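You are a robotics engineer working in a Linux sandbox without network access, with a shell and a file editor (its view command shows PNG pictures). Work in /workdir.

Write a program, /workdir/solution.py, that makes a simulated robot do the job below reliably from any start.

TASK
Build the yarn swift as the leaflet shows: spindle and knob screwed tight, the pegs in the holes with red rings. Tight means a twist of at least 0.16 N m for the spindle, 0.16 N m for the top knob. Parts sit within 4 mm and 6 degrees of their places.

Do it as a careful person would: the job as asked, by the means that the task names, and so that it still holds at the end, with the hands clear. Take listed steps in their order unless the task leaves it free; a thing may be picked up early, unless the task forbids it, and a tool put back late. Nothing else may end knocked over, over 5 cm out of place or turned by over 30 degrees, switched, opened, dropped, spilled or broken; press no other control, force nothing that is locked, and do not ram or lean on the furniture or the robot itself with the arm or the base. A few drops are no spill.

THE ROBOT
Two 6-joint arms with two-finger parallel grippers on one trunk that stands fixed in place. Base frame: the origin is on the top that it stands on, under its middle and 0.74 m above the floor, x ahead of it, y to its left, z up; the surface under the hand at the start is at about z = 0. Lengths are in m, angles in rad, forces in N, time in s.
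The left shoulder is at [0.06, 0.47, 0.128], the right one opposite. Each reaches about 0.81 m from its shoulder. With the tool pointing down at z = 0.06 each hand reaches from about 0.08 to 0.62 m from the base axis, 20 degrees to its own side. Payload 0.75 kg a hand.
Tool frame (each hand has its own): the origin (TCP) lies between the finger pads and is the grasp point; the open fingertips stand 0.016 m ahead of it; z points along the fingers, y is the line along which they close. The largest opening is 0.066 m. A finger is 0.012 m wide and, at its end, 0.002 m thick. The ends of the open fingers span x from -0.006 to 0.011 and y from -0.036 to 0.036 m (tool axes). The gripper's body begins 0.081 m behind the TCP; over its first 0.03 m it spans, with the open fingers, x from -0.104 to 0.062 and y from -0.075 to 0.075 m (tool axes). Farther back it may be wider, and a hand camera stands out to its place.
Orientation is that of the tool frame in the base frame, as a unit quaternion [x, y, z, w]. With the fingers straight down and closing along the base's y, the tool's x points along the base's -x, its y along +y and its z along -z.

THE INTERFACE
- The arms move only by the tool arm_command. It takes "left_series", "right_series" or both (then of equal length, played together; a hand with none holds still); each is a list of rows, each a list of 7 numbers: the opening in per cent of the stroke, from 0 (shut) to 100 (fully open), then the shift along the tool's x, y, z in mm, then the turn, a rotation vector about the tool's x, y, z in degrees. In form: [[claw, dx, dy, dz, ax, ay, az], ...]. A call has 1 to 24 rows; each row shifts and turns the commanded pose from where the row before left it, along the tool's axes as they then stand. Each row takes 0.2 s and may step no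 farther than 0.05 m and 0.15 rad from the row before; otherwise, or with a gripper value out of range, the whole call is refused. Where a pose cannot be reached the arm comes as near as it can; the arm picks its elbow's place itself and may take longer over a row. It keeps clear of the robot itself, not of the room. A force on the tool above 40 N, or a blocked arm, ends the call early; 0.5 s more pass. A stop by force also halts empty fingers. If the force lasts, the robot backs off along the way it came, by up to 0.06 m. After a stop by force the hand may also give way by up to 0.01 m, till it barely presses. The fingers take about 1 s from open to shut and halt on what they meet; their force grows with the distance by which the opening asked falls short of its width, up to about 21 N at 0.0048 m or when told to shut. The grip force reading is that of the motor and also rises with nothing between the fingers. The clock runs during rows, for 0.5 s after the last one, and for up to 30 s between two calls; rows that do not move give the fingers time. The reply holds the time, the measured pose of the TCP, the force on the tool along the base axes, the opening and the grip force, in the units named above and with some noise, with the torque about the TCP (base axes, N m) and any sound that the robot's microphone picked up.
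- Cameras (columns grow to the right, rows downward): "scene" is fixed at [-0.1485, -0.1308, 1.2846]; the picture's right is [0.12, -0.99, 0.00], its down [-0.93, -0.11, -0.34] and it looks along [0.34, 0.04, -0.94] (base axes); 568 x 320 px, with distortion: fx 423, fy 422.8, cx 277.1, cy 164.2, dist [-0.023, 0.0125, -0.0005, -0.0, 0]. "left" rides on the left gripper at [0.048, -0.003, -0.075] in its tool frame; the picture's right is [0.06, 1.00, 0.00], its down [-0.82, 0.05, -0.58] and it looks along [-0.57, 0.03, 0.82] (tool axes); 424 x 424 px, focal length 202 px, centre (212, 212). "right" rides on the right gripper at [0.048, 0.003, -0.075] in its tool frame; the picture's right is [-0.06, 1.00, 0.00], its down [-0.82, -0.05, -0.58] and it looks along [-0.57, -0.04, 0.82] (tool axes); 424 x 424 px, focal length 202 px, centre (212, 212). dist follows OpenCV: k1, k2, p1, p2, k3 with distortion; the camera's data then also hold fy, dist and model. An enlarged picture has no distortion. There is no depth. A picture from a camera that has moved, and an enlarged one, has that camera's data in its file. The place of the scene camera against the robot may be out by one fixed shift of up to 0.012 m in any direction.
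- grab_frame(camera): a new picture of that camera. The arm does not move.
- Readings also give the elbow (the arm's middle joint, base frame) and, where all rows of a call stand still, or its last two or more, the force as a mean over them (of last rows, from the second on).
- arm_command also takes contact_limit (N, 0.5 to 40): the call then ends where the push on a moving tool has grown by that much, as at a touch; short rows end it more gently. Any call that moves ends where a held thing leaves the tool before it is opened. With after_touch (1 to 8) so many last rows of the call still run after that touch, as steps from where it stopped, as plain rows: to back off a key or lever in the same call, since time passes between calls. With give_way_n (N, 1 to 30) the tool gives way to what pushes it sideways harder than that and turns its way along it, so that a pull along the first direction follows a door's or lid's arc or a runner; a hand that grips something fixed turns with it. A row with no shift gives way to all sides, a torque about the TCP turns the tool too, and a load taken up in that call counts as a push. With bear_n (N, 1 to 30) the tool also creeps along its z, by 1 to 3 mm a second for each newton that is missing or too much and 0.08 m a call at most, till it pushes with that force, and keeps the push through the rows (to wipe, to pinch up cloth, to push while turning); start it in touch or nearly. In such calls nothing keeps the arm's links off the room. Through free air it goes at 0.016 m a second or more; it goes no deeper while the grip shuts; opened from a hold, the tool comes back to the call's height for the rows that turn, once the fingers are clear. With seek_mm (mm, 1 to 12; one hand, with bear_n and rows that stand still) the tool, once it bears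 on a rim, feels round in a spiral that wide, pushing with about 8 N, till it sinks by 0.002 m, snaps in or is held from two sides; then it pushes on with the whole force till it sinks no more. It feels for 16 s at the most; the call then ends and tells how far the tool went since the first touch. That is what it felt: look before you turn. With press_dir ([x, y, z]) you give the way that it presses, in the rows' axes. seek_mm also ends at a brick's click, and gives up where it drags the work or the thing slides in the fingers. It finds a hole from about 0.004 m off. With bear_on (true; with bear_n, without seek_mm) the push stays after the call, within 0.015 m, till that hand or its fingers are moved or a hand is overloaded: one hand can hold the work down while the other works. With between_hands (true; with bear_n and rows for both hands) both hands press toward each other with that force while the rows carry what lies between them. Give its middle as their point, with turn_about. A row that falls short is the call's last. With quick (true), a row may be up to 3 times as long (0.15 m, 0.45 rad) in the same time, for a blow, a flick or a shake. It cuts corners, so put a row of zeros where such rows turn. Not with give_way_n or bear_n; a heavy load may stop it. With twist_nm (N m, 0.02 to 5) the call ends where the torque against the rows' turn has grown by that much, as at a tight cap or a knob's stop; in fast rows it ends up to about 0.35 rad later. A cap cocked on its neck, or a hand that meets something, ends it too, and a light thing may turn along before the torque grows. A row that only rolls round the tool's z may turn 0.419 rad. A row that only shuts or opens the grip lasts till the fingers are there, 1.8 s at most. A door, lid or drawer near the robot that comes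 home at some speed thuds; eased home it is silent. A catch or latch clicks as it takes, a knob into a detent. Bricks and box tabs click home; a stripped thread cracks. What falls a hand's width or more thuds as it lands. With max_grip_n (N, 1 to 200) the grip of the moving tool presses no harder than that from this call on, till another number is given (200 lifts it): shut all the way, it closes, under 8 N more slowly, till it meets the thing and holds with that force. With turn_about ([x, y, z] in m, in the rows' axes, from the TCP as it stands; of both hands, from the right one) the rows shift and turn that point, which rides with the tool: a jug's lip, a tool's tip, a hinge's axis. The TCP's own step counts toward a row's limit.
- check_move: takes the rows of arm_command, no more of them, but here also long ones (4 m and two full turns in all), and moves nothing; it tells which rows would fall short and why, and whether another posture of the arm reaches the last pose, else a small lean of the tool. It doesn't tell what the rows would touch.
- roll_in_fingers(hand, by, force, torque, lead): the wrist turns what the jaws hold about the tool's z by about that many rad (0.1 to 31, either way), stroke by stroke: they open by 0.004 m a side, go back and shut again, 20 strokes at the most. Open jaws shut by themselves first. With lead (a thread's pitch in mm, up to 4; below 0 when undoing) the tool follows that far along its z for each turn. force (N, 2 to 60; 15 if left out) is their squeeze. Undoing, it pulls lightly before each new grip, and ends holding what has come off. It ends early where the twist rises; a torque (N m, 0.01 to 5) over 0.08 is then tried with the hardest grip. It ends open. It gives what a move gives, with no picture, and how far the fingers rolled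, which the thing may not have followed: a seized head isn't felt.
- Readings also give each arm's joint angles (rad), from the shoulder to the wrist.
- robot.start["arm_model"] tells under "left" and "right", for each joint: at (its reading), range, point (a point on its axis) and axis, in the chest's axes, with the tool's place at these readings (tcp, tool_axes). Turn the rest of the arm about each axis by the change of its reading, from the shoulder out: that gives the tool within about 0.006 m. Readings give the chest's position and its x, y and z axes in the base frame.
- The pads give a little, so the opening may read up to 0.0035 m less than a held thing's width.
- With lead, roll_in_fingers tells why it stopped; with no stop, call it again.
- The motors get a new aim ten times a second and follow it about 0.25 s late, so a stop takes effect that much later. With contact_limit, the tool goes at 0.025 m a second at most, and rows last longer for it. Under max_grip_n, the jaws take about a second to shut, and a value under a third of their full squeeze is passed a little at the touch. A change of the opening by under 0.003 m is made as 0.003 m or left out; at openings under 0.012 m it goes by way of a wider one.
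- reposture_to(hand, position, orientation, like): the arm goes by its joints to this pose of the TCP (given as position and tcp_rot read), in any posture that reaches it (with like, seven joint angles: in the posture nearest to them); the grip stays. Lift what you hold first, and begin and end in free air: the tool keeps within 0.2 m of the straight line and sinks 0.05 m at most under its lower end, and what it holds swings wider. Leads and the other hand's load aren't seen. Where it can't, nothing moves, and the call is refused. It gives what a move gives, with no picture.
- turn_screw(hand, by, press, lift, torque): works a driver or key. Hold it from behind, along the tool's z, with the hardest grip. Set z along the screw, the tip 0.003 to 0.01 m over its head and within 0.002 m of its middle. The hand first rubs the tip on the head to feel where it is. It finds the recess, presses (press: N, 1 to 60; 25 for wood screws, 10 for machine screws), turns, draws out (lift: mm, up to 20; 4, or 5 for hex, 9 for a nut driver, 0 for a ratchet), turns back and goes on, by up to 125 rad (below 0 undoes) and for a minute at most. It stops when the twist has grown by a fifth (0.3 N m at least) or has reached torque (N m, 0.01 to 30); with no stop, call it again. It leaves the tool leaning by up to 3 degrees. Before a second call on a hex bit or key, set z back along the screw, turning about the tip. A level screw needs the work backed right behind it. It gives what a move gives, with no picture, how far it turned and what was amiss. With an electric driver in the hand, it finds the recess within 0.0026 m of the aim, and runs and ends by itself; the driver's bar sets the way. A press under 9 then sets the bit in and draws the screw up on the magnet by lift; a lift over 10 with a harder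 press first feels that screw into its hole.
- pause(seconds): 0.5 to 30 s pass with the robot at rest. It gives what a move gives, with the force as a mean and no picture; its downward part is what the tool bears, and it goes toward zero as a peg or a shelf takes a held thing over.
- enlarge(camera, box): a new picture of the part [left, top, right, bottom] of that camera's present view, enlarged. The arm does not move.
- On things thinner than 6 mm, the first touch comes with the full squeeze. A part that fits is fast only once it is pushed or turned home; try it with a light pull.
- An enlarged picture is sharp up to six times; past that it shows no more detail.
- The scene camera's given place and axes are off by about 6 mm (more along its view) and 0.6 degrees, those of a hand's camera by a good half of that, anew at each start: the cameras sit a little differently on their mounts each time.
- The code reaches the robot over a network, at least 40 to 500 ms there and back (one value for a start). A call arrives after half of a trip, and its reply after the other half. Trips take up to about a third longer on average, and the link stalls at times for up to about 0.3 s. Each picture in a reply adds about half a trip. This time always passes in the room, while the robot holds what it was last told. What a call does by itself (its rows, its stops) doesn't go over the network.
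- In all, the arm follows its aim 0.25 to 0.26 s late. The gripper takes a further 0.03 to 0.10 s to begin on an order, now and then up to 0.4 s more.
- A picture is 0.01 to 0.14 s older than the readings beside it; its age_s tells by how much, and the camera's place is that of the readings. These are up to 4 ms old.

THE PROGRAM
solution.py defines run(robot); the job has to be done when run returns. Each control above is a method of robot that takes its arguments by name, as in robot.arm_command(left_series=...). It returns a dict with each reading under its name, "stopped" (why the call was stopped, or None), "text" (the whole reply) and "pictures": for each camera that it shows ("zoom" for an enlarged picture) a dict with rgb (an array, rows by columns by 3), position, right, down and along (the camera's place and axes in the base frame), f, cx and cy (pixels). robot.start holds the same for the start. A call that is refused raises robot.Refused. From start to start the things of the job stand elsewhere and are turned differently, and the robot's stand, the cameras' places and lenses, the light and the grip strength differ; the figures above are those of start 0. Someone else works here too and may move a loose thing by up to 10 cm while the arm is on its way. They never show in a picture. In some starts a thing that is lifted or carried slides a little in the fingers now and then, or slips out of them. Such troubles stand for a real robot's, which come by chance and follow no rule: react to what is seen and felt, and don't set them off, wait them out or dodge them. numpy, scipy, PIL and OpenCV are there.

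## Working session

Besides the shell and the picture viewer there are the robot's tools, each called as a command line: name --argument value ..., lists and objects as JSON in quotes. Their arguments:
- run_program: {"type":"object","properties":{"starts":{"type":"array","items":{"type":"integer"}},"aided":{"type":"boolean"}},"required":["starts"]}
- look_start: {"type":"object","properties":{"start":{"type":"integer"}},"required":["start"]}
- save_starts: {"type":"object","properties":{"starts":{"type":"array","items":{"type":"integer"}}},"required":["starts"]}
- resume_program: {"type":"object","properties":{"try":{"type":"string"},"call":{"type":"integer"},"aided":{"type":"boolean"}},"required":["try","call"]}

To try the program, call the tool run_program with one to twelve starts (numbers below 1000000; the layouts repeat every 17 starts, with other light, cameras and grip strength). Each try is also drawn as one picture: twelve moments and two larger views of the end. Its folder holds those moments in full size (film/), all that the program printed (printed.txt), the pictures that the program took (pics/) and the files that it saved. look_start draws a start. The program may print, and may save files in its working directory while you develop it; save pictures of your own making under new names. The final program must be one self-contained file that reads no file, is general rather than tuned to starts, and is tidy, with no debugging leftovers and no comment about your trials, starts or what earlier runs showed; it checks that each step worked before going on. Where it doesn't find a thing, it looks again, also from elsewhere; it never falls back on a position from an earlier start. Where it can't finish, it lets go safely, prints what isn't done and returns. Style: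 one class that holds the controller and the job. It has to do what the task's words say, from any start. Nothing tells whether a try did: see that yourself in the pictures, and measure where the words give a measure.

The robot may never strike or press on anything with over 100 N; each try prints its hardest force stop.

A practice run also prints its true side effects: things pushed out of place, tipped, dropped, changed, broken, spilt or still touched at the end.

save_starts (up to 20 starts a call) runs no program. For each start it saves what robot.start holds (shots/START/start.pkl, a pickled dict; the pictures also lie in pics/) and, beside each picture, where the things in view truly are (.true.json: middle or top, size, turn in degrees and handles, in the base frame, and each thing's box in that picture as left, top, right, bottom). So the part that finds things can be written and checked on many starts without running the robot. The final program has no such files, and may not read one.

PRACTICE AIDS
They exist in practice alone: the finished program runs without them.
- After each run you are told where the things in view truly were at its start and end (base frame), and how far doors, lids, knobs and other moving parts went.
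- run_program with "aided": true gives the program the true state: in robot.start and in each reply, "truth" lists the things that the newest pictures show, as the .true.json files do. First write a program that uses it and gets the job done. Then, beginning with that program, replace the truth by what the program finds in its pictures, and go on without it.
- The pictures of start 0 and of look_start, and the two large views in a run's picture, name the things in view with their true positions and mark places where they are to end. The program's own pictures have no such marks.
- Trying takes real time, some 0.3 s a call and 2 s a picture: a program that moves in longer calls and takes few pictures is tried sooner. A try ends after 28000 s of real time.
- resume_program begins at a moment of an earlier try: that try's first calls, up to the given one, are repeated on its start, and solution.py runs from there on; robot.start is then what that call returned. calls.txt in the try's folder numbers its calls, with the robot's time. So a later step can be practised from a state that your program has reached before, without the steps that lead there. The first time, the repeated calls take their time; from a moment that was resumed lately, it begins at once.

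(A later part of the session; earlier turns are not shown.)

```bash
cd /workdir; ls; wc -l src/*.py; cat dev/cfg.json; cat dev/harness.py; cat tools/build.sh; cat tools/py
```

```text
dev
pics
runs
shots
solution.py
src
start0
tools
view
   188 src/a_geometry.py
   157 src/b_shapes.py
    51 src/c_vision.py
    88 src/c_x.py
   187 src/c_y.py
   403 src/d_motion.py
   130 src/e_find.py
   190 src/f_plan.py
   115 src/g_handle.py
   363 src/h_job.py
    33 src/i_run.py
  1905 total
{"script":"/tmp/s1.py"}
from truth import *
import pickle,time,traceback,shutil,json
class Wrap:
    """counts calls, logs the replies without pictures"""
    def __init__(s,robot,start,n): s.r=robot; s.start=start; s.Refused=robot.Refused; s.n=n; s.f=open('replies.txt','w',1)
    def __getattr__(s,name):
        def f(**k):
            r=getattr(s.r,name)(**k); s.n+=1
            x=[l for l in r['text'].split('\n') if not l.startswith(('left_','right_','chest','t:')) and 'allow' not in l]
            h=[q for q in SIDES if q+'_series' in k]
            print(s.n,name,r.get('t'),*[(q,r[q+'_position'],r[q+'_force'],r[q+'_ft_torque'],r[q+'_finger_gap']) for q in h],x,file=s.f)
            if 'truth' in r and r['pictures']: s.truth=r['truth']
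            return r
        return f
def run(robot):
    cfg=json.load(open('/workdir/dev/cfg.json')); shutil.copy('/workdir/dev/swift.py','swift_used.py')
    out=open('out.txt','w',1); np.set_printoptions(precision=2,suppress=True,linewidth=200)
    if robot.start['t']>0:
        cks=[pickle.load(open(f,'rb')) for f in sorted(glob.glob(f'/workdir/runs/*_start{start_no()}/ck*.pkl'))]
        ck=min(cks[::-1],key=lambda c:abs(c['t']-robot.start['t']))
        w=Wrap(robot,pickle.load(open('/workdir/shots/0/start.pkl','rb')),ck['n']); b=SwiftBuilder(w); restore(b,ck['s']); b.bare=np.pad(b.bare,((0,180-len(b.bare)),(0,0))); b.state=robot.start
        print('resumed',ck['n'],ck['t'],robot.start['t'],file=out)
    else: w=Wrap(robot,robot.start,0); b=SwiftBuilder(w)
    b.note=lambda *x:print('%d %.0f'%(w.n,b.state['t']),*x,file=out)
    os.makedirs('p',exist_ok=True); photo=b.photograph
    def photograph(*a,**k):
        p=photo(*a,**k)
        if b.swift:
            d={k:v for k,v in vars(p).items() if k!='tone'}; d['rgb']=cv2.imencode('.png',p.rgb,[cv2.IMWRITE_PNG_COMPRESSION,1])[1]
            d['things']=[(t.name,t.pose) for t in b.things]; pickle.dump(d,open(f'p/{w.n}.pkl','wb'))
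        return p
    b.photograph=photograph
    steps=b.steps_left; count=[0]; t0=time.time(); c0=time.process_time()
    def steps_left():
        s=steps(); pickle.dump(dict(n=w.n,t=b.state['t'],s=snapshot(b)),open(f'ck{w.n}.pkl','wb'))
        b.note('=====',s[0][0] if s else 'done','real %.0f cpu %.0f'%(time.time()-t0,time.process_time()-c0)); count[0]+=1
        if count[0]>cfg.get('steps',99) or s and cfg.get('until') and cfg['until'] in s[0][0]: raise KeyboardInterrupt
        return s
    b.steps_left=steps_left
    try:
        if cfg.get('script'): exec(open(cfg['script']).read(),{**globals(),'b':b,'w':w})
        elif cfg.get('recover'): b.build()
        else:
            while (s:=b.steps_left()): s[0][1](*s[0][2])
    except KeyboardInterrupt: pass
    except Exception as e:
        b.note('EXC',traceback.format_exc()[-900:]); print(w.n,repr(e))
#!/bin/bash
cat /workdir/src/[a-z]_*.py > /workdir/dev/swift.py
#!/bin/bash
cd /workdir; tools/build.sh; OMP_NUM_THREADS=1 OPENBLAS_NUM_THREADS=1 PYTHONPATH=$PYTHONPATH:/workdir python "$@"
```

```bash
cd /workdir; cat src/a_geometry.py src/b_shapes.py
```

```text
"""Builds the yarn swift of the leaflet with two arms and their hand cameras.

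The arms first calibrate themselves from pictures of the table. Every part is
then found by its colour, measured by fitting its edges, picked with a planned
grip, measured again in the fingers and put in its place. Lengths are in m and
angles in rad; poses are 4 x 4 matrices.
"""
import contextlib
import itertools
import re
from types import SimpleNamespace as Record

import cv2
import numpy as np
from scipy.spatial.transform import Rotation

MM = 0.001
DEG = np.pi / 180
UP = np.array([0.0, 0.0, 1.0])
SIDES = {"right": -1, "left": 1}
OTHER = {"right": "left", "left": "right"}


# ---------------------------------------------------------------- geometry

def turn(axis, angle):
    """The pose that turns by angle about the x, y or z axis."""
    i, j = {"x": (1, 2), "y": (2, 0), "z": (0, 1)}[axis]
    pose = np.eye(4)
    pose[i, i] = pose[j, j] = np.cos(angle)
    pose[j, i] = np.sin(angle)
    pose[i, j] = -pose[j, i]
    return pose


def shift(x, y, z):
    pose = np.eye(4)
    pose[:3, 3] = x, y, z
    return pose


def nudge(step):
    """The pose of a shift and a rotation vector, six numbers in all."""
    pose = shift(*step[:3])
    pose[:3, :3] = Rotation.from_rotvec(step[3:]).as_matrix()
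    return pose


def step_of(pose):
    return np.r_[pose[:3, 3], Rotation.from_matrix(pose[:3, :3]).as_rotvec()]


def invert(pose):
    result = np.eye(4)
    result[:3, :3] = pose[:3, :3].T
    result[:3, 3] = -pose[:3, 3] @ pose[:3, :3]
    return result


def carry(pose, points):
    return np.asarray(points) @ pose[:3, :3].T + pose[:3, 3]


def unit(vectors):
    return vectors / (np.linalg.norm(vectors, axis=-1, keepdims=True) + 1e-12)


def pointing(point, yaw, pitch=0.0):
    """A tool pose that points down and leans by pitch toward the direction yaw."""
    return shift(*point) @ turn("z", yaw) @ turn("y", np.pi - pitch)


def yaw_of(pose):
    return np.arctan2(pose[1, 0], pose[0, 0])


def tilt_of(pose):
    return np.arccos(np.clip(pose[2, 2], -1, 1))


def block(pose, x, y, z, rounded=False):
    """An obstacle: a box with these spans in pose, or the upright cylinder in it."""
    low, high = np.array([x, y, z], float).T
    return invert(pose @ shift(*(low + high) / 2)), (high - low) / 2, rounded


def column(pose, radius, z):
    return block(pose, (-radius, radius), (-radius, radius), z, True)


def all_distances(blocks, points):
    """For each block the signed distance of each point from it."""
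    frames, halves, rounded = (np.array(item) for item in zip(*blocks))
    local = np.abs(points @ frames[:, :3, :3].transpose(0, 2, 1) + frames[:, None, :3, 3])
    local[rounded, :, 0] = np.hypot(local[rounded, :, 0], local[rounded, :, 1])
    local[rounded, :, 1] = 0
    over = local - halves[:, None]
    outside = np.sqrt((np.maximum(over, 0) ** 2).sum(2))
    return outside + np.minimum(over.max(2), 0)


def distances(blocks, points):
    return all_distances(blocks, points).min(0)


# --------------------------------------------------------------- the robot

UPPER_ARM, ELBOW_BEND, FOREARM, HAND = 0.3059, 0.1959, 0.3, 0.1997
FRICTION = np.array([7, 9, 6, 6, 5, 6]) * 1e-3  # how far each joint trails its command
FULL_GAP = 66 * MM
FINGERTIP = np.array([2.5, 0, 16]) * MM


def shoulder(hand):
    return np.array([0.06, 0.47 * SIDES[hand], 0.128])


def forward(hand, q):
    """The tool pose for heading, shoulder, elbow and the three wrist angles."""
    upper = shift(*shoulder(hand)) @ turn("z", q[0]) @ turn("y", q[1] + ELBOW_BEND)
    lower = upper @ shift(0, 0, UPPER_ARM) @ turn("y", q[2] - ELBOW_BEND)
    wrist = lower @ shift(0, 0, FOREARM) @ turn("z", q[3]) @ turn("y", q[4])
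    return wrist @ turn("z", q[5]) @ shift(0, 0, HAND)


def joints_for(hand, pose):
    """The joint angles with the elbow up; beyond reach, those of the stretched arm."""
    x, y, z = pose[:3, 3] - HAND * pose[:3, 2] - shoulder(hand)
    heading, out = np.arctan2(y, x), np.hypot(x, y)
    span = np.clip(np.hypot(out, z), 0.05, UPPER_ARM + FOREARM - 1e-6)
    lean = np.arctan2(out, z) - np.arccos((UPPER_ARM**2 + span**2 - FOREARM**2) / (2 * UPPER_ARM * span))
    bend = np.arccos((span**2 - UPPER_ARM**2 - FOREARM**2) / (2 * UPPER_ARM * FOREARM))
    wrist = (turn("z", heading) @ turn("y", lean + bend))[:3, :3].T @ pose[:3, :3]
    return np.array([heading, lean - ELBOW_BEND, bend + ELBOW_BEND, np.arctan2(wrist[1, 2], wrist[0, 2]),
                     np.arccos(np.clip(wrist[2, 2], -1, 1)), np.arctan2(wrist[2, 1], -wrist[2, 0])])


def joint_range(hand):
    """The part of the joints' ranges that is used; the trunk limits the inward heading."""
    heading = (-1.0, 1.32) if hand == "right" else (-1.32, 1.0)
    return np.array([heading, (-1.0, 1.17), (0.5, 2.85), (-2.6, 2.6), (0.2, 2.12), (-2.92, 2.92)]).T


def hand_balls():
    """Balls (x, y, z, radius) that cover one finger, and those that cover the hand's body."""
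    finger = []
    for z, low, high, radius in ((14.5, -4, 9, 1.5), (10, -6, 10, 2.5), (5, -8, 11, 3.5), (-2, -11, 13, 5),
                                 (-10, -15, 15, 7), (-20, -19, 17, 10), (-33, -26, 23, 12),
                                 (-48, -30, 28, 14), (-64, -30, 28, 14)):
        finger += [(x, radius, z, radius) for x in np.linspace(low + radius, high - radius, 3)]
    body = [(x, y, -87, 15) for x in (-21, -2, 17) for y in np.linspace(-62, 62, 7)]
    body += [(50, 0, -82, 17), (33, 0, -95, 15), (-45, 0, -115, 20)]
    body += [(x, y, z, 20) for x in (-94, -72) for y in (-9, 9) for z in (-111, -122)]
    body += [(-8, 0, -120, 33), (0, 0, -150, 40), (0, 0, -180, 42), (0, 0, -205, 42)]
    return np.array(finger) * MM, np.array(body) * MM


FINGER_BALLS, BODY_BALLS = hand_balls()


def tool_balls(tool, gap):
    finger = FINGER_BALLS + [0, gap / 2, 0, 0]
    balls = np.vstack([finger, finger * [1, -1, 1, 1], BODY_BALLS])
    return np.c_[carry(tool, balls[:, :3]), balls[:, 3]]


def arm_balls(hand, q, gap):
    """Balls that cover the whole arm, and the tool pose."""
    tool = forward(hand, q)
    elbow = shoulder(hand) + UPPER_ARM * (turn("z", q[0]) @ turn("y", q[1] + ELBOW_BEND))[:3, 2]
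    wrist = tool[:3, 3] - HAND * tool[:3, 2]
    links = np.vstack([np.linspace(wrist, elbow, 8), np.linspace(elbow, shoulder(hand), 8)[1:4]])
    return np.vstack([tool_balls(tool, gap), np.c_[links, np.full(len(links), 0.042)]]), tool


def robot_blocks():
    """The camera post and the arms' bases."""
    blocks = [column(np.eye(4), 0.055, (0, 0.1)), column(np.eye(4), 0.03, (0, 1.0))]
    for hand in SIDES:
        base = shift(*shoulder(hand)[:2], 0)
        blocks += [column(base, 0.11, (0, 0.035)), column(base, 0.065, (0, 0.19))]
    return blocks


def ball_distance(first, second):
    """The least distance between two sets of balls."""
    square = (first[:, :3]**2).sum(1)[:, None] + (second[:, :3]**2).sum(1) - 2 * first[:, :3] @ second[:, :3].T
    return (np.sqrt(np.maximum(square, 0)) - first[:, 3:] - second[:, 3]).min()


# --------------------------------------------------------------- the parts

def ring_points(centre, radius, count):
    angles = (np.arange(count) + 0.5) * 2 * np.pi / count
    radial = np.c_[np.cos(angles), np.sin(angles), np.zeros(count)]
    return np.asarray(centre) + radius * radial, np.cross(UP, radial)


def line_points(start, end, spacing):
    count = max(2, int(np.linalg.norm(end - start) / spacing))
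    points = start + np.outer((np.arange(count) + 0.5) / count, end - start)
    return points, np.tile(unit(end - start), (count, 1))


def turned(colour, profile, columns, bore=0.0, marks=(), smooth=False):
    """A round part from its outline (radius, z) and the circles marked on it, all in mm.

    The corners of a smooth outline show only where they stand against the background."""
    profile, bore = np.array(profile) * MM, bore * MM
    circles = [ring_points([0, 0, z], r, int(np.clip(r / MM * 3, 16, 90)))
               for r, z in [*profile, *np.reshape(marks, (-1, 2)) * MM]]

    def inside(points):
        radius = np.hypot(points[..., 0], points[..., 1]) + 0.1 * MM
        return (radius < np.interp(points[..., 2], profile[:, 1], profile[:, 0], -1, -1)) & (radius > bore)

    def edges(eye):
        found = list(circles)
        for index, (points, tangents) in enumerate(circles[:len(profile) * smooth]):
            free = ~inside(points + 4 * MM * unit(points - eye))
            found[index] = points[free], tangents[free]
        for (r0, z0), (r1, z1) in zip(profile, profile[1:]):
            grazing = (r0 + (r1 - r0) * (eye[2] - z0) / max(z1 - z0, 1e-9)) / np.hypot(*eye[:2])
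            if z1 - z0 > MM and abs(grazing) < 1:
                for angle in np.arctan2(eye[1], eye[0]) + np.array([-1, 1]) * np.arccos(grazing):
                    radial = np.array([np.cos(angle), np.sin(angle), 0])
                    found.append(line_points(r0 * radial + z0 * UP, r1 * radial + z1 * UP, 1.5 * MM))
        return [np.vstack(item) for item in zip(*found)]

    height = profile[-1, 1]
    skin = [ring_points([0, 0, z * MM], r * MM, 8)[0] for r, low, high in columns
            for z in np.linspace(low, high, 2 + int((high - low) / 15))]
    return Record(colour=colour, inside=inside, edges=edges, round=True, skin=np.vstack(skin),
                  middle=height / 2 * UP, size=np.hypot(height / 2, profile[:, 0].max()),
                  blocks=lambda pose: [column(pose, r * MM, (low * MM, high * MM)) for r, low, high in columns])


def plank(colour, length, width, height, holes=(), notch=None):
    """A flat part that lies along x, with holes (x, radius) and a notch (from z, to z), all in mm."""
    x, y, z = length / 2 * MM, width / 2 * MM, height * MM
    holes = np.reshape(holes, (-1, 2)) * MM
    low, high = np.array(notch or (0, 0)) * MM
    half = 15.5 * MM if notch else 0
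    floor, mouth = (low, high) if low else (high, low)
    outline = [(-x, z - mouth), (-x, mouth), (-half, mouth), (-half, floor)][:4 if notch else 2] if notch \
        else [(-x, 0), (-x, z)]
    outline += [(-a, b) for a, b in outline[::-1]]
    lines = [((a, side, b), (c, side, d)) for (a, b), (c, d) in zip(outline, np.roll(outline, 1, 0))
             for side in (-y, y)] + [((a, -y, b), (a, y, b)) for a, b in outline]
    found = [line_points(np.array(a), np.array(b), max(2 * MM, abs(a[0] - b[0]) / 40)) for a, b in lines]
    for at, radius in holes:
        faces = (floor, z - mouth) if notch and at == 0 else (0, z)
        found += [ring_points([at, 0, face], radius, 24 if at == 0 else 12) for face in faces]
    found = [np.vstack(item) for item in zip(*found)]

    def inside(points):
        along, across, up = np.abs(points[..., 0]), np.abs(points[..., 1]), points[..., 2]
        solid = (along < x) & (across < y) & (up > 0) & (up < z) & ~((along < half) & (up > low) & (up < high))
        for at, radius in holes:
            solid &= np.hypot(points[..., 0] - at, across) > radius + 0.1 * MM
        return solid

    skin = np.array(list(itertools.product(np.linspace(-x, x, int(length / 14)), (-y, y), (0, z))))
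    return Record(colour=colour, inside=inside, edges=lambda eye: found, round=False, skin=skin,
                  middle=z / 2 * UP, size=np.hypot(x, y),
                  blocks=lambda pose: [block(pose, (-x, x), (-y, y), (0, z))])


def joined(things):
    """One shape, in the axes of the first, for things that are fixed to each other."""
    parts = [(thing.shape, invert(things[0].pose) @ thing.pose) for thing in things]

    def edges(eye):
        found = [(pose, *shape.edges(carry(invert(pose), eye))) for shape, pose in parts]
        return (np.vstack([carry(pose, points) for pose, points, _ in found]),
                np.vstack([tangents @ pose[:3, :3].T for pose, _, tangents in found]))

    return Record(edges=edges, middle=things[0].shape.middle,
                  inside=lambda points: np.any([shape.inside(carry(invert(pose), points)) for shape, pose in parts], 0))


FOOT_TOP = 34 * MM
PEG_HOLES = [side * at * MM for side in (-1, 1) for at in (120, 150, 180)]
ARM_HOLES = [(0, 5.3)] + [(at / MM, 4.7) for at in PEG_HOLES]
SHAPES = {
    "foot": turned("pale", [(75, 0), (75, 27), (67, 34)], [(75, 0, 34)], marks=[(8, 34), (4, 34)], smooth=True),
    "spindle": turned("brown", [(3, 0), (4, 1.5), (4, 10.3), (14.5, 10.3), (14.5, 31.5), (5, 31.5), (5, 59), (4, 59),
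                                (4, 67.5), (3, 69)], [(4, 0, 10), (15, 10, 32), (5, 32, 69)]),
    "washer": turned("white", [(16, 0.8), (16, 6.8), (15, 8)], [(16, 0, 8)], 5.5, [(5.5, 7), (6, 8)]),
    "pale arm": plank("pale", 400, 30, 18, ARM_HOLES, (9, 18)),
    "dark arm": plank("brown", 400, 30, 18, ARM_HOLES, (0, 9)),
    "knob": turned("red", [(14.3, 0), (14.7, 17.5), (11.75, 24)], [(15, 0, 24)], marks=[(4.3, 0)]),
    "peg": turned("pale", [(4.75, 0), (4.75, 16), (8, 16), (8, 88), (10.4, 93.7), (10.4, 100), (6, 106)],
                  [(5, 0, 16), (8, 16, 88), (10.5, 88, 106)]),
    "rack": plank("pale", 150, 60, 24),
}


def resting(name, height, tilt=0.0):
    """The part's pose with its middle at this height (mm) over the origin, tipped by tilt (degrees) about x."""
    return shift(0, 0, height * MM) @ turn("x", tilt * DEG) @ shift(*-SHAPES[name].middle)


ARM_RESTS = [(21, 0), (9, 0), (27, 90), (27, -90), (15, 90), (15, -90), (18, 30), (18, -30), (21, 180), (9, 180)]
RESTS = {name: [resting(name, *rest) for rest in rests] for name, rests in {
    "foot": [(17, 0)], "rack": [(12, 0)], "pale arm": ARM_RESTS, "dark arm": ARM_RESTS,
    "peg": [(61, 0), (9, 88)], "spindle": [(14.5, 90), (12, 104), (18, 76)],
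    "knob": [(12, 0), (12, 180), (14.5, 90)], "washer": [(4, 0)]}.items()}


def grips(width, place, pitches, ahead=0.0, rolls=(0,), final=True, cost=0.0):
    """Tool poses in a part's axes that hold its point place (mm) this far ahead of the TCP, at several pitches."""
    return [Record(width=width * MM, final=final, cost=cost + 0.006 * abs(pitch) * final,
                   tool=shift(*np.array(place) * MM) @ turn("x", roll * DEG) @ turn("y", (180 - pitch) * DEG)
                   @ shift(-FINGERTIP[0] * (pitch != 0), 0, -(ahead + 4 * abs(np.sin(2 * pitch * DEG))) * MM))
            for pitch in pitches for roll in rolls]


ARM_GRIPS = (grips(30, (32, 0, 9), (0, -12, 12, -25, 25, -38), 10)
             + grips(18, (45, 0, 9), (0, -20, 20, -35), 9, (90, -90), False)
             + grips(30, (45, 0, 9), (0, -20, 20, -35), 10, (180,), False))
GRIPS = {
    "spindle": grips(29, (0, 0, 21), (0,), 13) + grips(29, (0, 0, 17), (90, -90, 108, -108, 125, -125), 5, final=False)
    + grips(10, (0, 0, 49), (90, -90, 65, -65), 8, final=False, cost=1.0),
    "washer": grips(32, (0, 0, 4.5), (0, -12, 12, -24, 24, -36, 36), 13),
    "pale arm": ARM_GRIPS,
    "dark arm": ARM_GRIPS,
    "knob": grips(29, (0, 0, 12), (0,), 8) + grips(29, (0, 0, 12), (-15, 15, -30, 30, -45, 45, 90, -90), 6, final=False)
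    + grips(29, (0, 0, 9), (180, 155, -155), 10, final=False),
    "peg": grips(21, (0, 0, 97), (0, -12, 15, 30, 42), 4) + grips(16, (0, 0, 58), (55, -70, -90), 9, cost=0.4)
    + grips(16, (0, 0, 58), (90,), 9, final=False),
}


def seat(height, depth, nose=0.0, yaw=0.0):
    """Where a part sits on the foot (a peg: on its hole), how deep it goes on, and how high its leading end is; in mm."""
    return Record(place=shift(0, 0, height * MM) @ turn("z", yaw), depth=depth * MM, nose=nose * MM * UP)


SEATS = {"spindle": seat(24, 10), "washer": seat(56, 37), "pale arm": seat(64, 29), "dark arm": seat(64, 20, 9, np.pi / 2),
         "knob": seat(83, 10), "peg": seat(2, 16)}
STROKE = 5.2  # how far the wrist rolls in one stroke
PITCH = 1.25 * MM
TIGHT = 0.27  # N m as read, the wrist's own friction included
SCREWS = ("spindle", "knob")
```

```bash
cd /workdir; cat src/c_vision.py src/c_x.py src/c_y.py
```

```text
# ------------------------------------------------------------------ vision

def project(picture, points):
    """Pixel places (column, row) and depths of points."""
    local = carry(invert(picture.camera), points)
    depth = np.maximum(local[..., 2:], 1e-3)
    return local[..., :2] / depth * picture.f + picture.centre, local[..., 2]


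def features(picture):
    """Rays, in the camera's axes, and descriptors of the picture's key points outside the robot."""
    bright = cv2.erode(cv2.medianBlur(picture.rgb.max(2), 9), np.ones((9, 9))) > 70
    sift = cv2.SIFT_create(1500, contrastThreshold=0.012)
    keys, marks = sift.detectAndCompute(cv2.cvtColor(picture.rgb, cv2.COLOR_RGB2GRAY), bright.astype(np.uint8))
    if len(keys) < 2:
        return np.zeros((2, 3)), np.zeros((2, 128))
    places = (np.array([key.pt for key in keys]) - 0.25 - picture.centre) / picture.f
    return unit(np.c_[places, np.ones(len(keys))]), np.sqrt(marks / marks.sum(1, keepdims=True))


def meet(cameras, matches):
    """For matched rays: where they meet, their depths, the sine between them and how far they miss, as an angle."""
    first, second = (cameras[matches[:, k].astype(int)] for k in (0, 1))
    ray_a = np.einsum("nij,nj->ni", first[:, :3, :3], matches[:, 2:5])
    ray_b = np.einsum("nij,nj->ni", second[:, :3, :3], matches[:, 5:8])
    base = second[:, :3, 3] - first[:, :3, 3]
    normal, plane_a, plane_b = np.cross(ray_a, ray_b), np.cross(base, ray_a), np.cross(base, ray_b)
    square = (normal**2).sum(1) + 1e-12
    depths = np.array([(plane_b * normal).sum(1), (plane_a * normal).sum(1)]) / square
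    miss = (plane_a * ray_b).sum(1) / np.sqrt((plane_a**2 + plane_b**2).sum(1) + 1e-12)
    return first[:, :3, 3] + ray_a * depths[0, :, None], depths, np.sqrt(square), miss


def match_pictures(pictures):
    """Rows of (picture, picture, ray, ray) for key points that two pictures share."""
    found = [features(picture) for picture in pictures]
    cameras = np.array([picture.camera for picture in pictures])
    rows = [np.zeros((0, 8))]
    for i, j in itertools.combinations(range(len(pictures)), 2):
        gaps = 1 - found[i][1] @ found[j][1].T
        best, runner_up = np.partition(gaps, 1, axis=1)[:, :2].T
        nearest = gaps.argmin(1)
        kept = np.flatnonzero((best < 0.56 * runner_up) & (gaps.argmin(0)[nearest] == np.arange(len(gaps))))
        matches = np.c_[np.tile((i, j), (len(kept), 1)), found[i][0][kept], found[j][0][nearest[kept]]]
        _, depths, sine, miss = meet(cameras, matches)
        likely = (np.abs(miss) < 0.12) & (depths.min(0) > 0.12) & (depths.max(0) < 1) & (sine > 0.1)
        if likely.sum() >= 10:
            rows.append(matches[likely])
    return np.vstack(rows)


def sample(image, places):
    """The image's values at pixel places, which may lie between pixels."""
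    flat = places.reshape(len(places), -1, 2).astype(np.float32)
    values = cv2.remap(image, flat, None, cv2.INTER_LINEAR, borderMode=cv2.BORDER_REPLICATE)
    return values.reshape(places.shape[:-1] + image.shape[2:])


def in_view(picture, points, blocks=()):
    """Which points lie in the picture and behind neither the robot nor the blocks."""
    places, depth = project(picture, points)
    shown = (depth > 0.02) & (places.min(1) > 2) & (places.max(1) < len(picture.rgb) - 3)
    eye = picture.camera[:3, 3]
    rays, balls = points[shown] - eye, picture.robot[:, :3] - eye
    along = unit(rays) @ balls.T
    hidden = ((balls**2).sum(1) - along**2 < picture.robot[:, 3]**2) & (along < np.linalg.norm(rays, axis=1)[:, None])
    hidden = (hidden & (along > 0.03)).any(1)
    if len(blocks) and len(rays):
        steps = points[shown, None] - unit(rays)[:, None] * np.linspace(0.006, 0.15, 16)[:, None]
        middle = steps.mean(0)
        near = all_distances(blocks, middle).min(1) < np.linalg.norm(steps - middle, axis=2).max()
        if near.any():
            gaps = distances(list(itertools.compress(blocks, near)), steps.reshape(-1, 3))
            hidden |= (gaps.reshape(len(rays), -1) < 0).any(1)
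    shown[shown] = ~hidden
    return shown


def outline(picture, shape, pose, blocks=()):
    """Points of the shape's edges that the picture shows, and their tangents, in the shape's axes."""
    eye = carry(invert(pose), picture.camera[:3, 3])
    points, tangents = shape.edges(eye)
    steps = points[:, None] + unit(eye - points)[:, None] * np.geomspace(0.5 * MM, 0.15, 26)[:, None]
    shown = ~shape.inside(steps).any(1)
    shown[shown] = in_view(picture, carry(pose, points[shown]), blocks)
    return points[shown], tangents[shown]


def nearest_edges(picture, places, normals, reach):
    """How far along its normal each place lies from a clear edge, and how clear and near that is (0 to 1)."""
    stride = max(1.0, np.median(reach) / 4)
    steps = np.arange(-10, 11) * stride
    tangents = normals[:, None, None, ::-1] * (1, -1)
    grid = places[:, None, None] + normals[:, None, None] * steps[:, None, None] \
        + tangents * np.linspace(-2, 2, 5)[:, None] * stride
    profile = sample(picture.tone, grid).mean(2)
    slope = np.linalg.norm(profile[:, 2:] - profile[:, :-2], axis=2)
    before, peak, after = slope[:, :-2], slope[:, 1:-1], slope[:, 2:]
    offsets = steps[2:-2] + 0.5 * stride * (before - after) / np.minimum(before - 2 * peak + after, -1e-6)
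    weights = ((peak >= before) & (peak > after)) * peak**2 / (peak**2 + 0.08**2)
    weights = weights * np.exp(-0.5 * (offsets / reach[:, None])**2)
    best = np.arange(len(places)), weights.argmax(1)
    return offsets[best], weights[best]


def fit(pictures, shape, pose, spread, reach=3 * MM, blocks=(), frame=None):
    """Move the shape till its edges lie on those of the pictures. Returns its pose and how well they do (0 to 1).

    spread tells how far it may shift along and turn about the axes of frame (else upright ones in its middle)."""
    frame = shift(*carry(pose, shape.middle)) if frame is None else frame
    first, values, quality = pose, np.zeros(6), 0.0
    spread = np.asarray(spread, float)
    for index, width in enumerate(np.r_[np.geomspace(reach, 0.3 * MM, 10), 0.3 * MM, 0.3 * MM]):
        if index % 4 == 0:
            outlines = [(picture, *outline(picture, shape, pose, blocks)) for picture in pictures]
        normal, pull, found = np.eye(6), -values, []
        for picture, points, tangents in outlines:
            if len(points) < 5:
                continue
            world = carry(pose, points)
            places, depth = project(picture, world)
            along = project(picture, carry(pose, points + 1e-4 * tangents))[0] - places
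            normals = unit(along)[:, ::-1] * (1, -1)
            pixels = np.maximum(width * picture.f / depth, 0.8)
            offsets, weights = nearest_edges(picture, places, normals, pixels)
            across = np.c_[normals, -(normals * (places - picture.centre)).sum(1) / picture.f]
            across = across * (picture.f / depth)[:, None] @ picture.camera[:3, :3].T @ frame[:3, :3]
            slopes = np.c_[across, np.cross(carry(invert(frame), world), across)] * spread
            scaled = slopes.T * weights / pixels**2 * min(1, 60 / len(points))
            normal, pull = normal + scaled @ slopes, pull + scaled @ offsets
            found.append(weights)
        if not found:
            return first, 0.0
        values = values + np.linalg.solve(normal, pull)
        pose = frame @ nudge(values * spread) @ invert(frame) @ first
        quality = np.concatenate(found).sum() / (sum(map(len, found)) + 10)
    return pose, quality


COLOURS = ("unknown", "table", "white", "pale", "brown", "red")
DIM, FAIR, CLEAR, PLAIN = 0.25, 0.36, 0.56, 0.7  # grades for how well a part is seen
CLOSE_UP_GRADES = {"foot": 0.3, "rack": FAIR, "spindle": FAIR}
CELL = 4 * MM
LEVELS = np.array([4, 9, 15, 21, 27, 38, 48, 62, 78, 96]) * MM


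def table_tone(pictures):
    """The table's colour in the pictures of one camera."""
    spots = np.array(list(itertools.product(np.linspace(0.1, 0.45, 15), np.linspace(-0.55, 0.3, 30), [0])))
    tones = [sample(item.tone, project(item, spots[in_view(item, spots)])[0]) for item in pictures
             if in_view(item, spots).any()]
    tones = np.vstack(tones)
    redness = tones[:, 0] - tones[:, 1]
    return np.median(tones[redness < np.quantile(redness, 0.2) + 0.06], 0)


def colours(tone, table):
    """For each pixel its index in COLOURS."""
    tone = np.log(np.exp(tone) - 21) - np.log(np.exp(table) - 21)
    light, red, blue = tone[..., 1], tone[..., 0] - tone[..., 1], tone[..., 2] - tone[..., 1]
    rules = {"red": red > 0.65, "brown": (red > 0.25) & (blue + 1.5 * red > 0.4 + 0.15 * np.maximum(light + 0.4, 0)),
             "pale": (red > 0.2) & (blue < -0.03),
             "unknown": light < np.where(red < 0.06, -1.1, -0.55), "table": red < 0.07}
    return np.select(list(rules.values()), [COLOURS.index(name) for name in rules], COLOURS.index("white"))


def vote(pictures, low, counts):
    """For a grid of points over the table: how often the pictures show each colour there."""
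    axes = [start + CELL * np.arange(count) for start, count in zip(low, counts)] + [LEVELS]
    points = np.stack(np.meshgrid(*axes, indexing="ij"), -1)
    votes = np.zeros((points.size // 3, len(COLOURS)), np.float32)
    for picture in pictures:
        places, depth = project(picture, points.reshape(-1, 3))
        seen = np.flatnonzero((np.abs(places - len(picture.rgb) / 2).max(1) < len(picture.rgb) / 2 - 1) & (depth < 0.7))
        across, down = np.rint(places[seen]).astype(int).T
        votes[seen, colours(picture.tone, picture.table)[down, across]] += np.minimum(1, (0.3 / depth[seen])**2)
    return Record(low=np.array(low), votes=votes.reshape(points.shape[:3] + (-1,)))


def template(shape, rest):
    """Points inside the resting part and points close round it."""
    corners = carry(rest, shape.skin)
    spots = [np.arange(a - 10 * MM, b + 10 * MM, 2 * MM) for a, b in zip(corners.min(0)[:2], corners.max(0)[:2])]
    points = np.stack(np.meshgrid(*spots, LEVELS, indexing="ij"), -1)
    solid = shape.inside(carry(invert(rest), points)).astype(np.uint8)
    near, far = (cv2.dilate(solid, cv2.getStructuringElement(cv2.MORPH_ELLIPSE, (size, size))) for size in (5, 9))
    chosen = (points[solid > 0], points[far > near])
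    return [item[np.random.default_rng(0).permutation(len(item))[:120]] for item in chosen]


def candidates(grid, name, taken, floor=0.0):
    """Poses outside the blocks taken where the votes look like the part resting on floor, the best first."""
    shape, votes = SHAPES[name], grid.votes
    own, table = votes[..., COLOURS.index(shape.colour)], votes[..., COLOURS.index("table")]
    solid = votes[..., 2:].sum(-1)
    share = own / (own + table + 0.3 * (solid - own) + 0.3)
    body = 0.7 * share + 0.3 * solid / (solid + table + 0.3)

    def look_up(volume, points, cells, yaws):
        spun = (points[:, 0] + 1j * points[:, 1]) * np.exp(1j * yaws)[..., None] / CELL
        x, y = (np.clip(np.rint(part).astype(np.int32) + cells[..., k, None], 0, volume.shape[k] - 1)
                for k, part in enumerate((spun.real, spun.imag)))
        return volume[x, y, LEVELS.searchsorted(points[:, 2])]

    found = []
    for rank, rest in enumerate(RESTS[name]):
        rest = shift(0, 0, floor) @ rest
        inner, outer = template(shape, rest)
        core = np.median(inner, 0) if shape.round else carry(rest, shape.middle)
        inner, outer = (points - core * (1, 1, 0) for points in (inner, outer))
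        seeds = np.argwhere(share[:, :, np.abs(LEVELS - core[2]).argmin()] > 0.3).astype(np.int32)
        seeds = seeds[distances(taken, np.c_[grid.low + seeds * CELL, np.full(len(seeds), core[2])]) > 3 * MM]
        period = 2 * np.pi if shape.round else np.pi
        yaws = np.arange(0, period, min(0.2, 7 * MM / shape.size))[:1 if shape.round and abs(rest[2, 2]) > 0.99 else None]
        rough = np.array([look_up(body, inner[:16], seeds, yaw).mean(1) - 0.5 * look_up(share, outer[:8], seeds, yaw).mean(1)
                          for yaw in yaws])
        turns, places = np.unravel_index(np.argsort(-rough, None)[:4000], rough.shape)
        cells, yaws = seeds[places], yaws[turns]
        round_it = np.sort(look_up(share, outer, cells, yaws), 1)
        scores = look_up(body, inner, cells, yaws).mean(1) - 0.4 * (round_it.mean(1) + round_it[:, 90:].mean(1))
        for _ in range(6):
            if len(scores) and scores.max() > 0.05:
                best = scores.argmax()
                pose = shift(*grid.low + cells[best] * CELL, 0) @ turn("z", yaws[best]) @ shift(*-core[:2], 0) @ rest
                found.append((scores[best] - 0.15 * (rank > 0), pose))
                near = np.linalg.norm(cells - cells[best], axis=1) * CELL < 0.012 + 0.3 * shape.size
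                scores[near & (np.cos((yaws - yaws[best]) * 2 * np.pi / period) > 0.85)] = 0
    return [pose for _, pose in sorted(found, key=lambda item: -item[0])]


def colour_share(pictures, shape, pose, blocks):
    """How much of the part, where it should be seen, has its colour and not the table's."""
    points = np.random.default_rng(0).uniform(shape.skin.min(0), shape.skin.max(0), (300, 3))
    points = carry(pose, points[shape.inside(points)])
    counts = np.zeros(len(COLOURS))
    for picture in pictures:
        across, down = np.rint(project(picture, points[in_view(picture, points, blocks)])[0]).astype(int).T
        counts += np.bincount(colours(picture.tone[down, across], picture.table), minlength=len(COLOURS))
    own, table = counts[COLOURS.index(shape.colour)], counts[COLOURS.index("table")]
    return own / (own + table + 0.4 * (counts[2:].sum() - own) + 1)


def best_views(pictures, shape, pose, blocks, count=5):
    points = carry(pose, shape.skin[::1 + len(shape.skin) // 24] * 0.9 + shape.middle * 0.1)
    worth = [in_view(item, points, blocks).mean() * item.f / np.linalg.norm(points.mean(0) - item.camera[:3, 3])
             for item in pictures]
    return [pictures[index] for index in np.argsort(worth)[::-1][:count] if worth[index] > 0]


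def grade(pictures, shape, pose, blocks, tries=0, sway=0.03):
    """Fit a resting part from pose and from places close by. Returns its pose and how well it shows (0 to 1)."""
    random = np.random.default_rng(0)
    spread = [0.01, 0.01, 0.003, sway, sway, 0.1]
    best, quality = fit(pictures, shape, pose, spread, blocks=blocks)
    for _ in range(tries):
        step = best[:3, :3] @ (random.normal(size=3) * (2 * MM + 0.025 * np.ptp(shape.skin, axis=0)))
        other = fit(pictures, shape, shift(*step * (1, 1, 0.3)) @ best, spread, blocks=blocks)
        if other[1] > quality + 0.02:
            best, quality = other
    return best, quality * colour_share(pictures, shape, best, blocks)


def find(pictures, name, guesses, blocks):
    """The pose, near one of the guessed ones, in which the pictures show the part best, and its grade."""
    shape, best = SHAPES[name], (None, 0.0)
    for index, pose in enumerate(guesses):
        views = best_views(pictures, shape, pose, blocks)
        pose, score = grade(views, shape, pose, blocks)
        if score > best[1] - 0.1 and 0.15 < score < CLEAR:
            pose, score = grade(views, shape, pose, blocks, 4, 0.1)
        if score > best[1] + 0.04:
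            best = pose, score
        if best[1] > CLEAR - 0.01 * index:
            break
    return best


def leaflets(points):
    """Blocks for the tall flat things among the points, reaching away from the robot."""
    points = points[(points[:, 2] > 0.035) & (points[:, 2] < 0.45) & (points[:, 0] > 0.2) & (points[:, 0] < 0.85)]
    random, blocks = np.random.default_rng(0), []
    while len(points) > 40 and len(blocks) < 3:
        a, b, c = points[random.integers(len(points), size=(3, 600))]
        normals = unit(np.cross(b - a, c - a))
        close = (np.abs(points @ normals.T - (a * normals).sum(1)) < 3 * MM) * (np.abs(normals[:, 2]) < 0.85)
        close = close[:, (close.sum(0) * (np.abs(normals).sum(1) > 0.5)).argmax()]
        if close.sum() < 40:
            break
        middle = np.median(points[close], 0)
        normal = np.linalg.svd(points[close] - points[close].mean(0), full_matrices=False)[2][2]
        normal *= np.sign(normal[:2] @ -middle[:2])
        side = unit(np.cross(UP, normal))
        frame = shift(*points[close].mean(0))
        frame[:3, :3] = np.transpose([side, np.cross(normal, side), normal])
        low, high = np.quantile(carry(invert(frame), points[close]), (0.004, 0.996), axis=0)
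        blocks.append(block(frame, (low[0] - 0.04, high[0] + 0.04), (-0.5, high[1] + 0.04), (-0.2, 0.003)))
        points = points[distances(blocks, points) > 0.015]
    return blocks


def describe(shape, pose):
    return np.r_[carry(pose, shape.middle) / MM, yaw_of(pose) / DEG, tilt_of(pose) / DEG].round(1)


def upright_spin(shape, pose):
    """The same pose of a round part, spun so that its y axis is level."""
    return pose @ turn("z", np.arctan2(pose[2, 1], pose[2, 0])) if shape.round and abs(pose[2, 2]) < 0.95 else pose


def other_rests(thing):
    """The thing's pose, and the other ways in which it could rest at the same place."""
    shape, pose = thing.shape, thing.pose
    lying = shape.round and abs(pose[2, 2]) < 0.7
    yaw = np.arctan2(pose[0, 2], -pose[1, 2]) if lying else yaw_of(pose)
    place = shift(*carry(pose, shape.middle)[:2], FOOT_TOP * (carry(pose, shape.skin)[:, 2].min() > 0.028)) @ turn("z", yaw)
    return [pose] + [place @ rest for rest in RESTS[thing.name] if lying or not shape.round or abs(rest[2, 2]) > 0.7]


def right_way_up(pictures, thing, blocks):
    """The thing's pose or that pose turned over, whichever the pictures show better."""
    middle = shift(*thing.shape.middle)
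    poses = [thing.pose, thing.pose @ middle @ turn("x", np.pi) @ invert(middle)]
    graded = [grade(pictures, thing.shape, pose, blocks, 2) for pose in poses]
    return max(graded, key=lambda item: item[1] + 0.02 * item[0][2, 2])[0]
```

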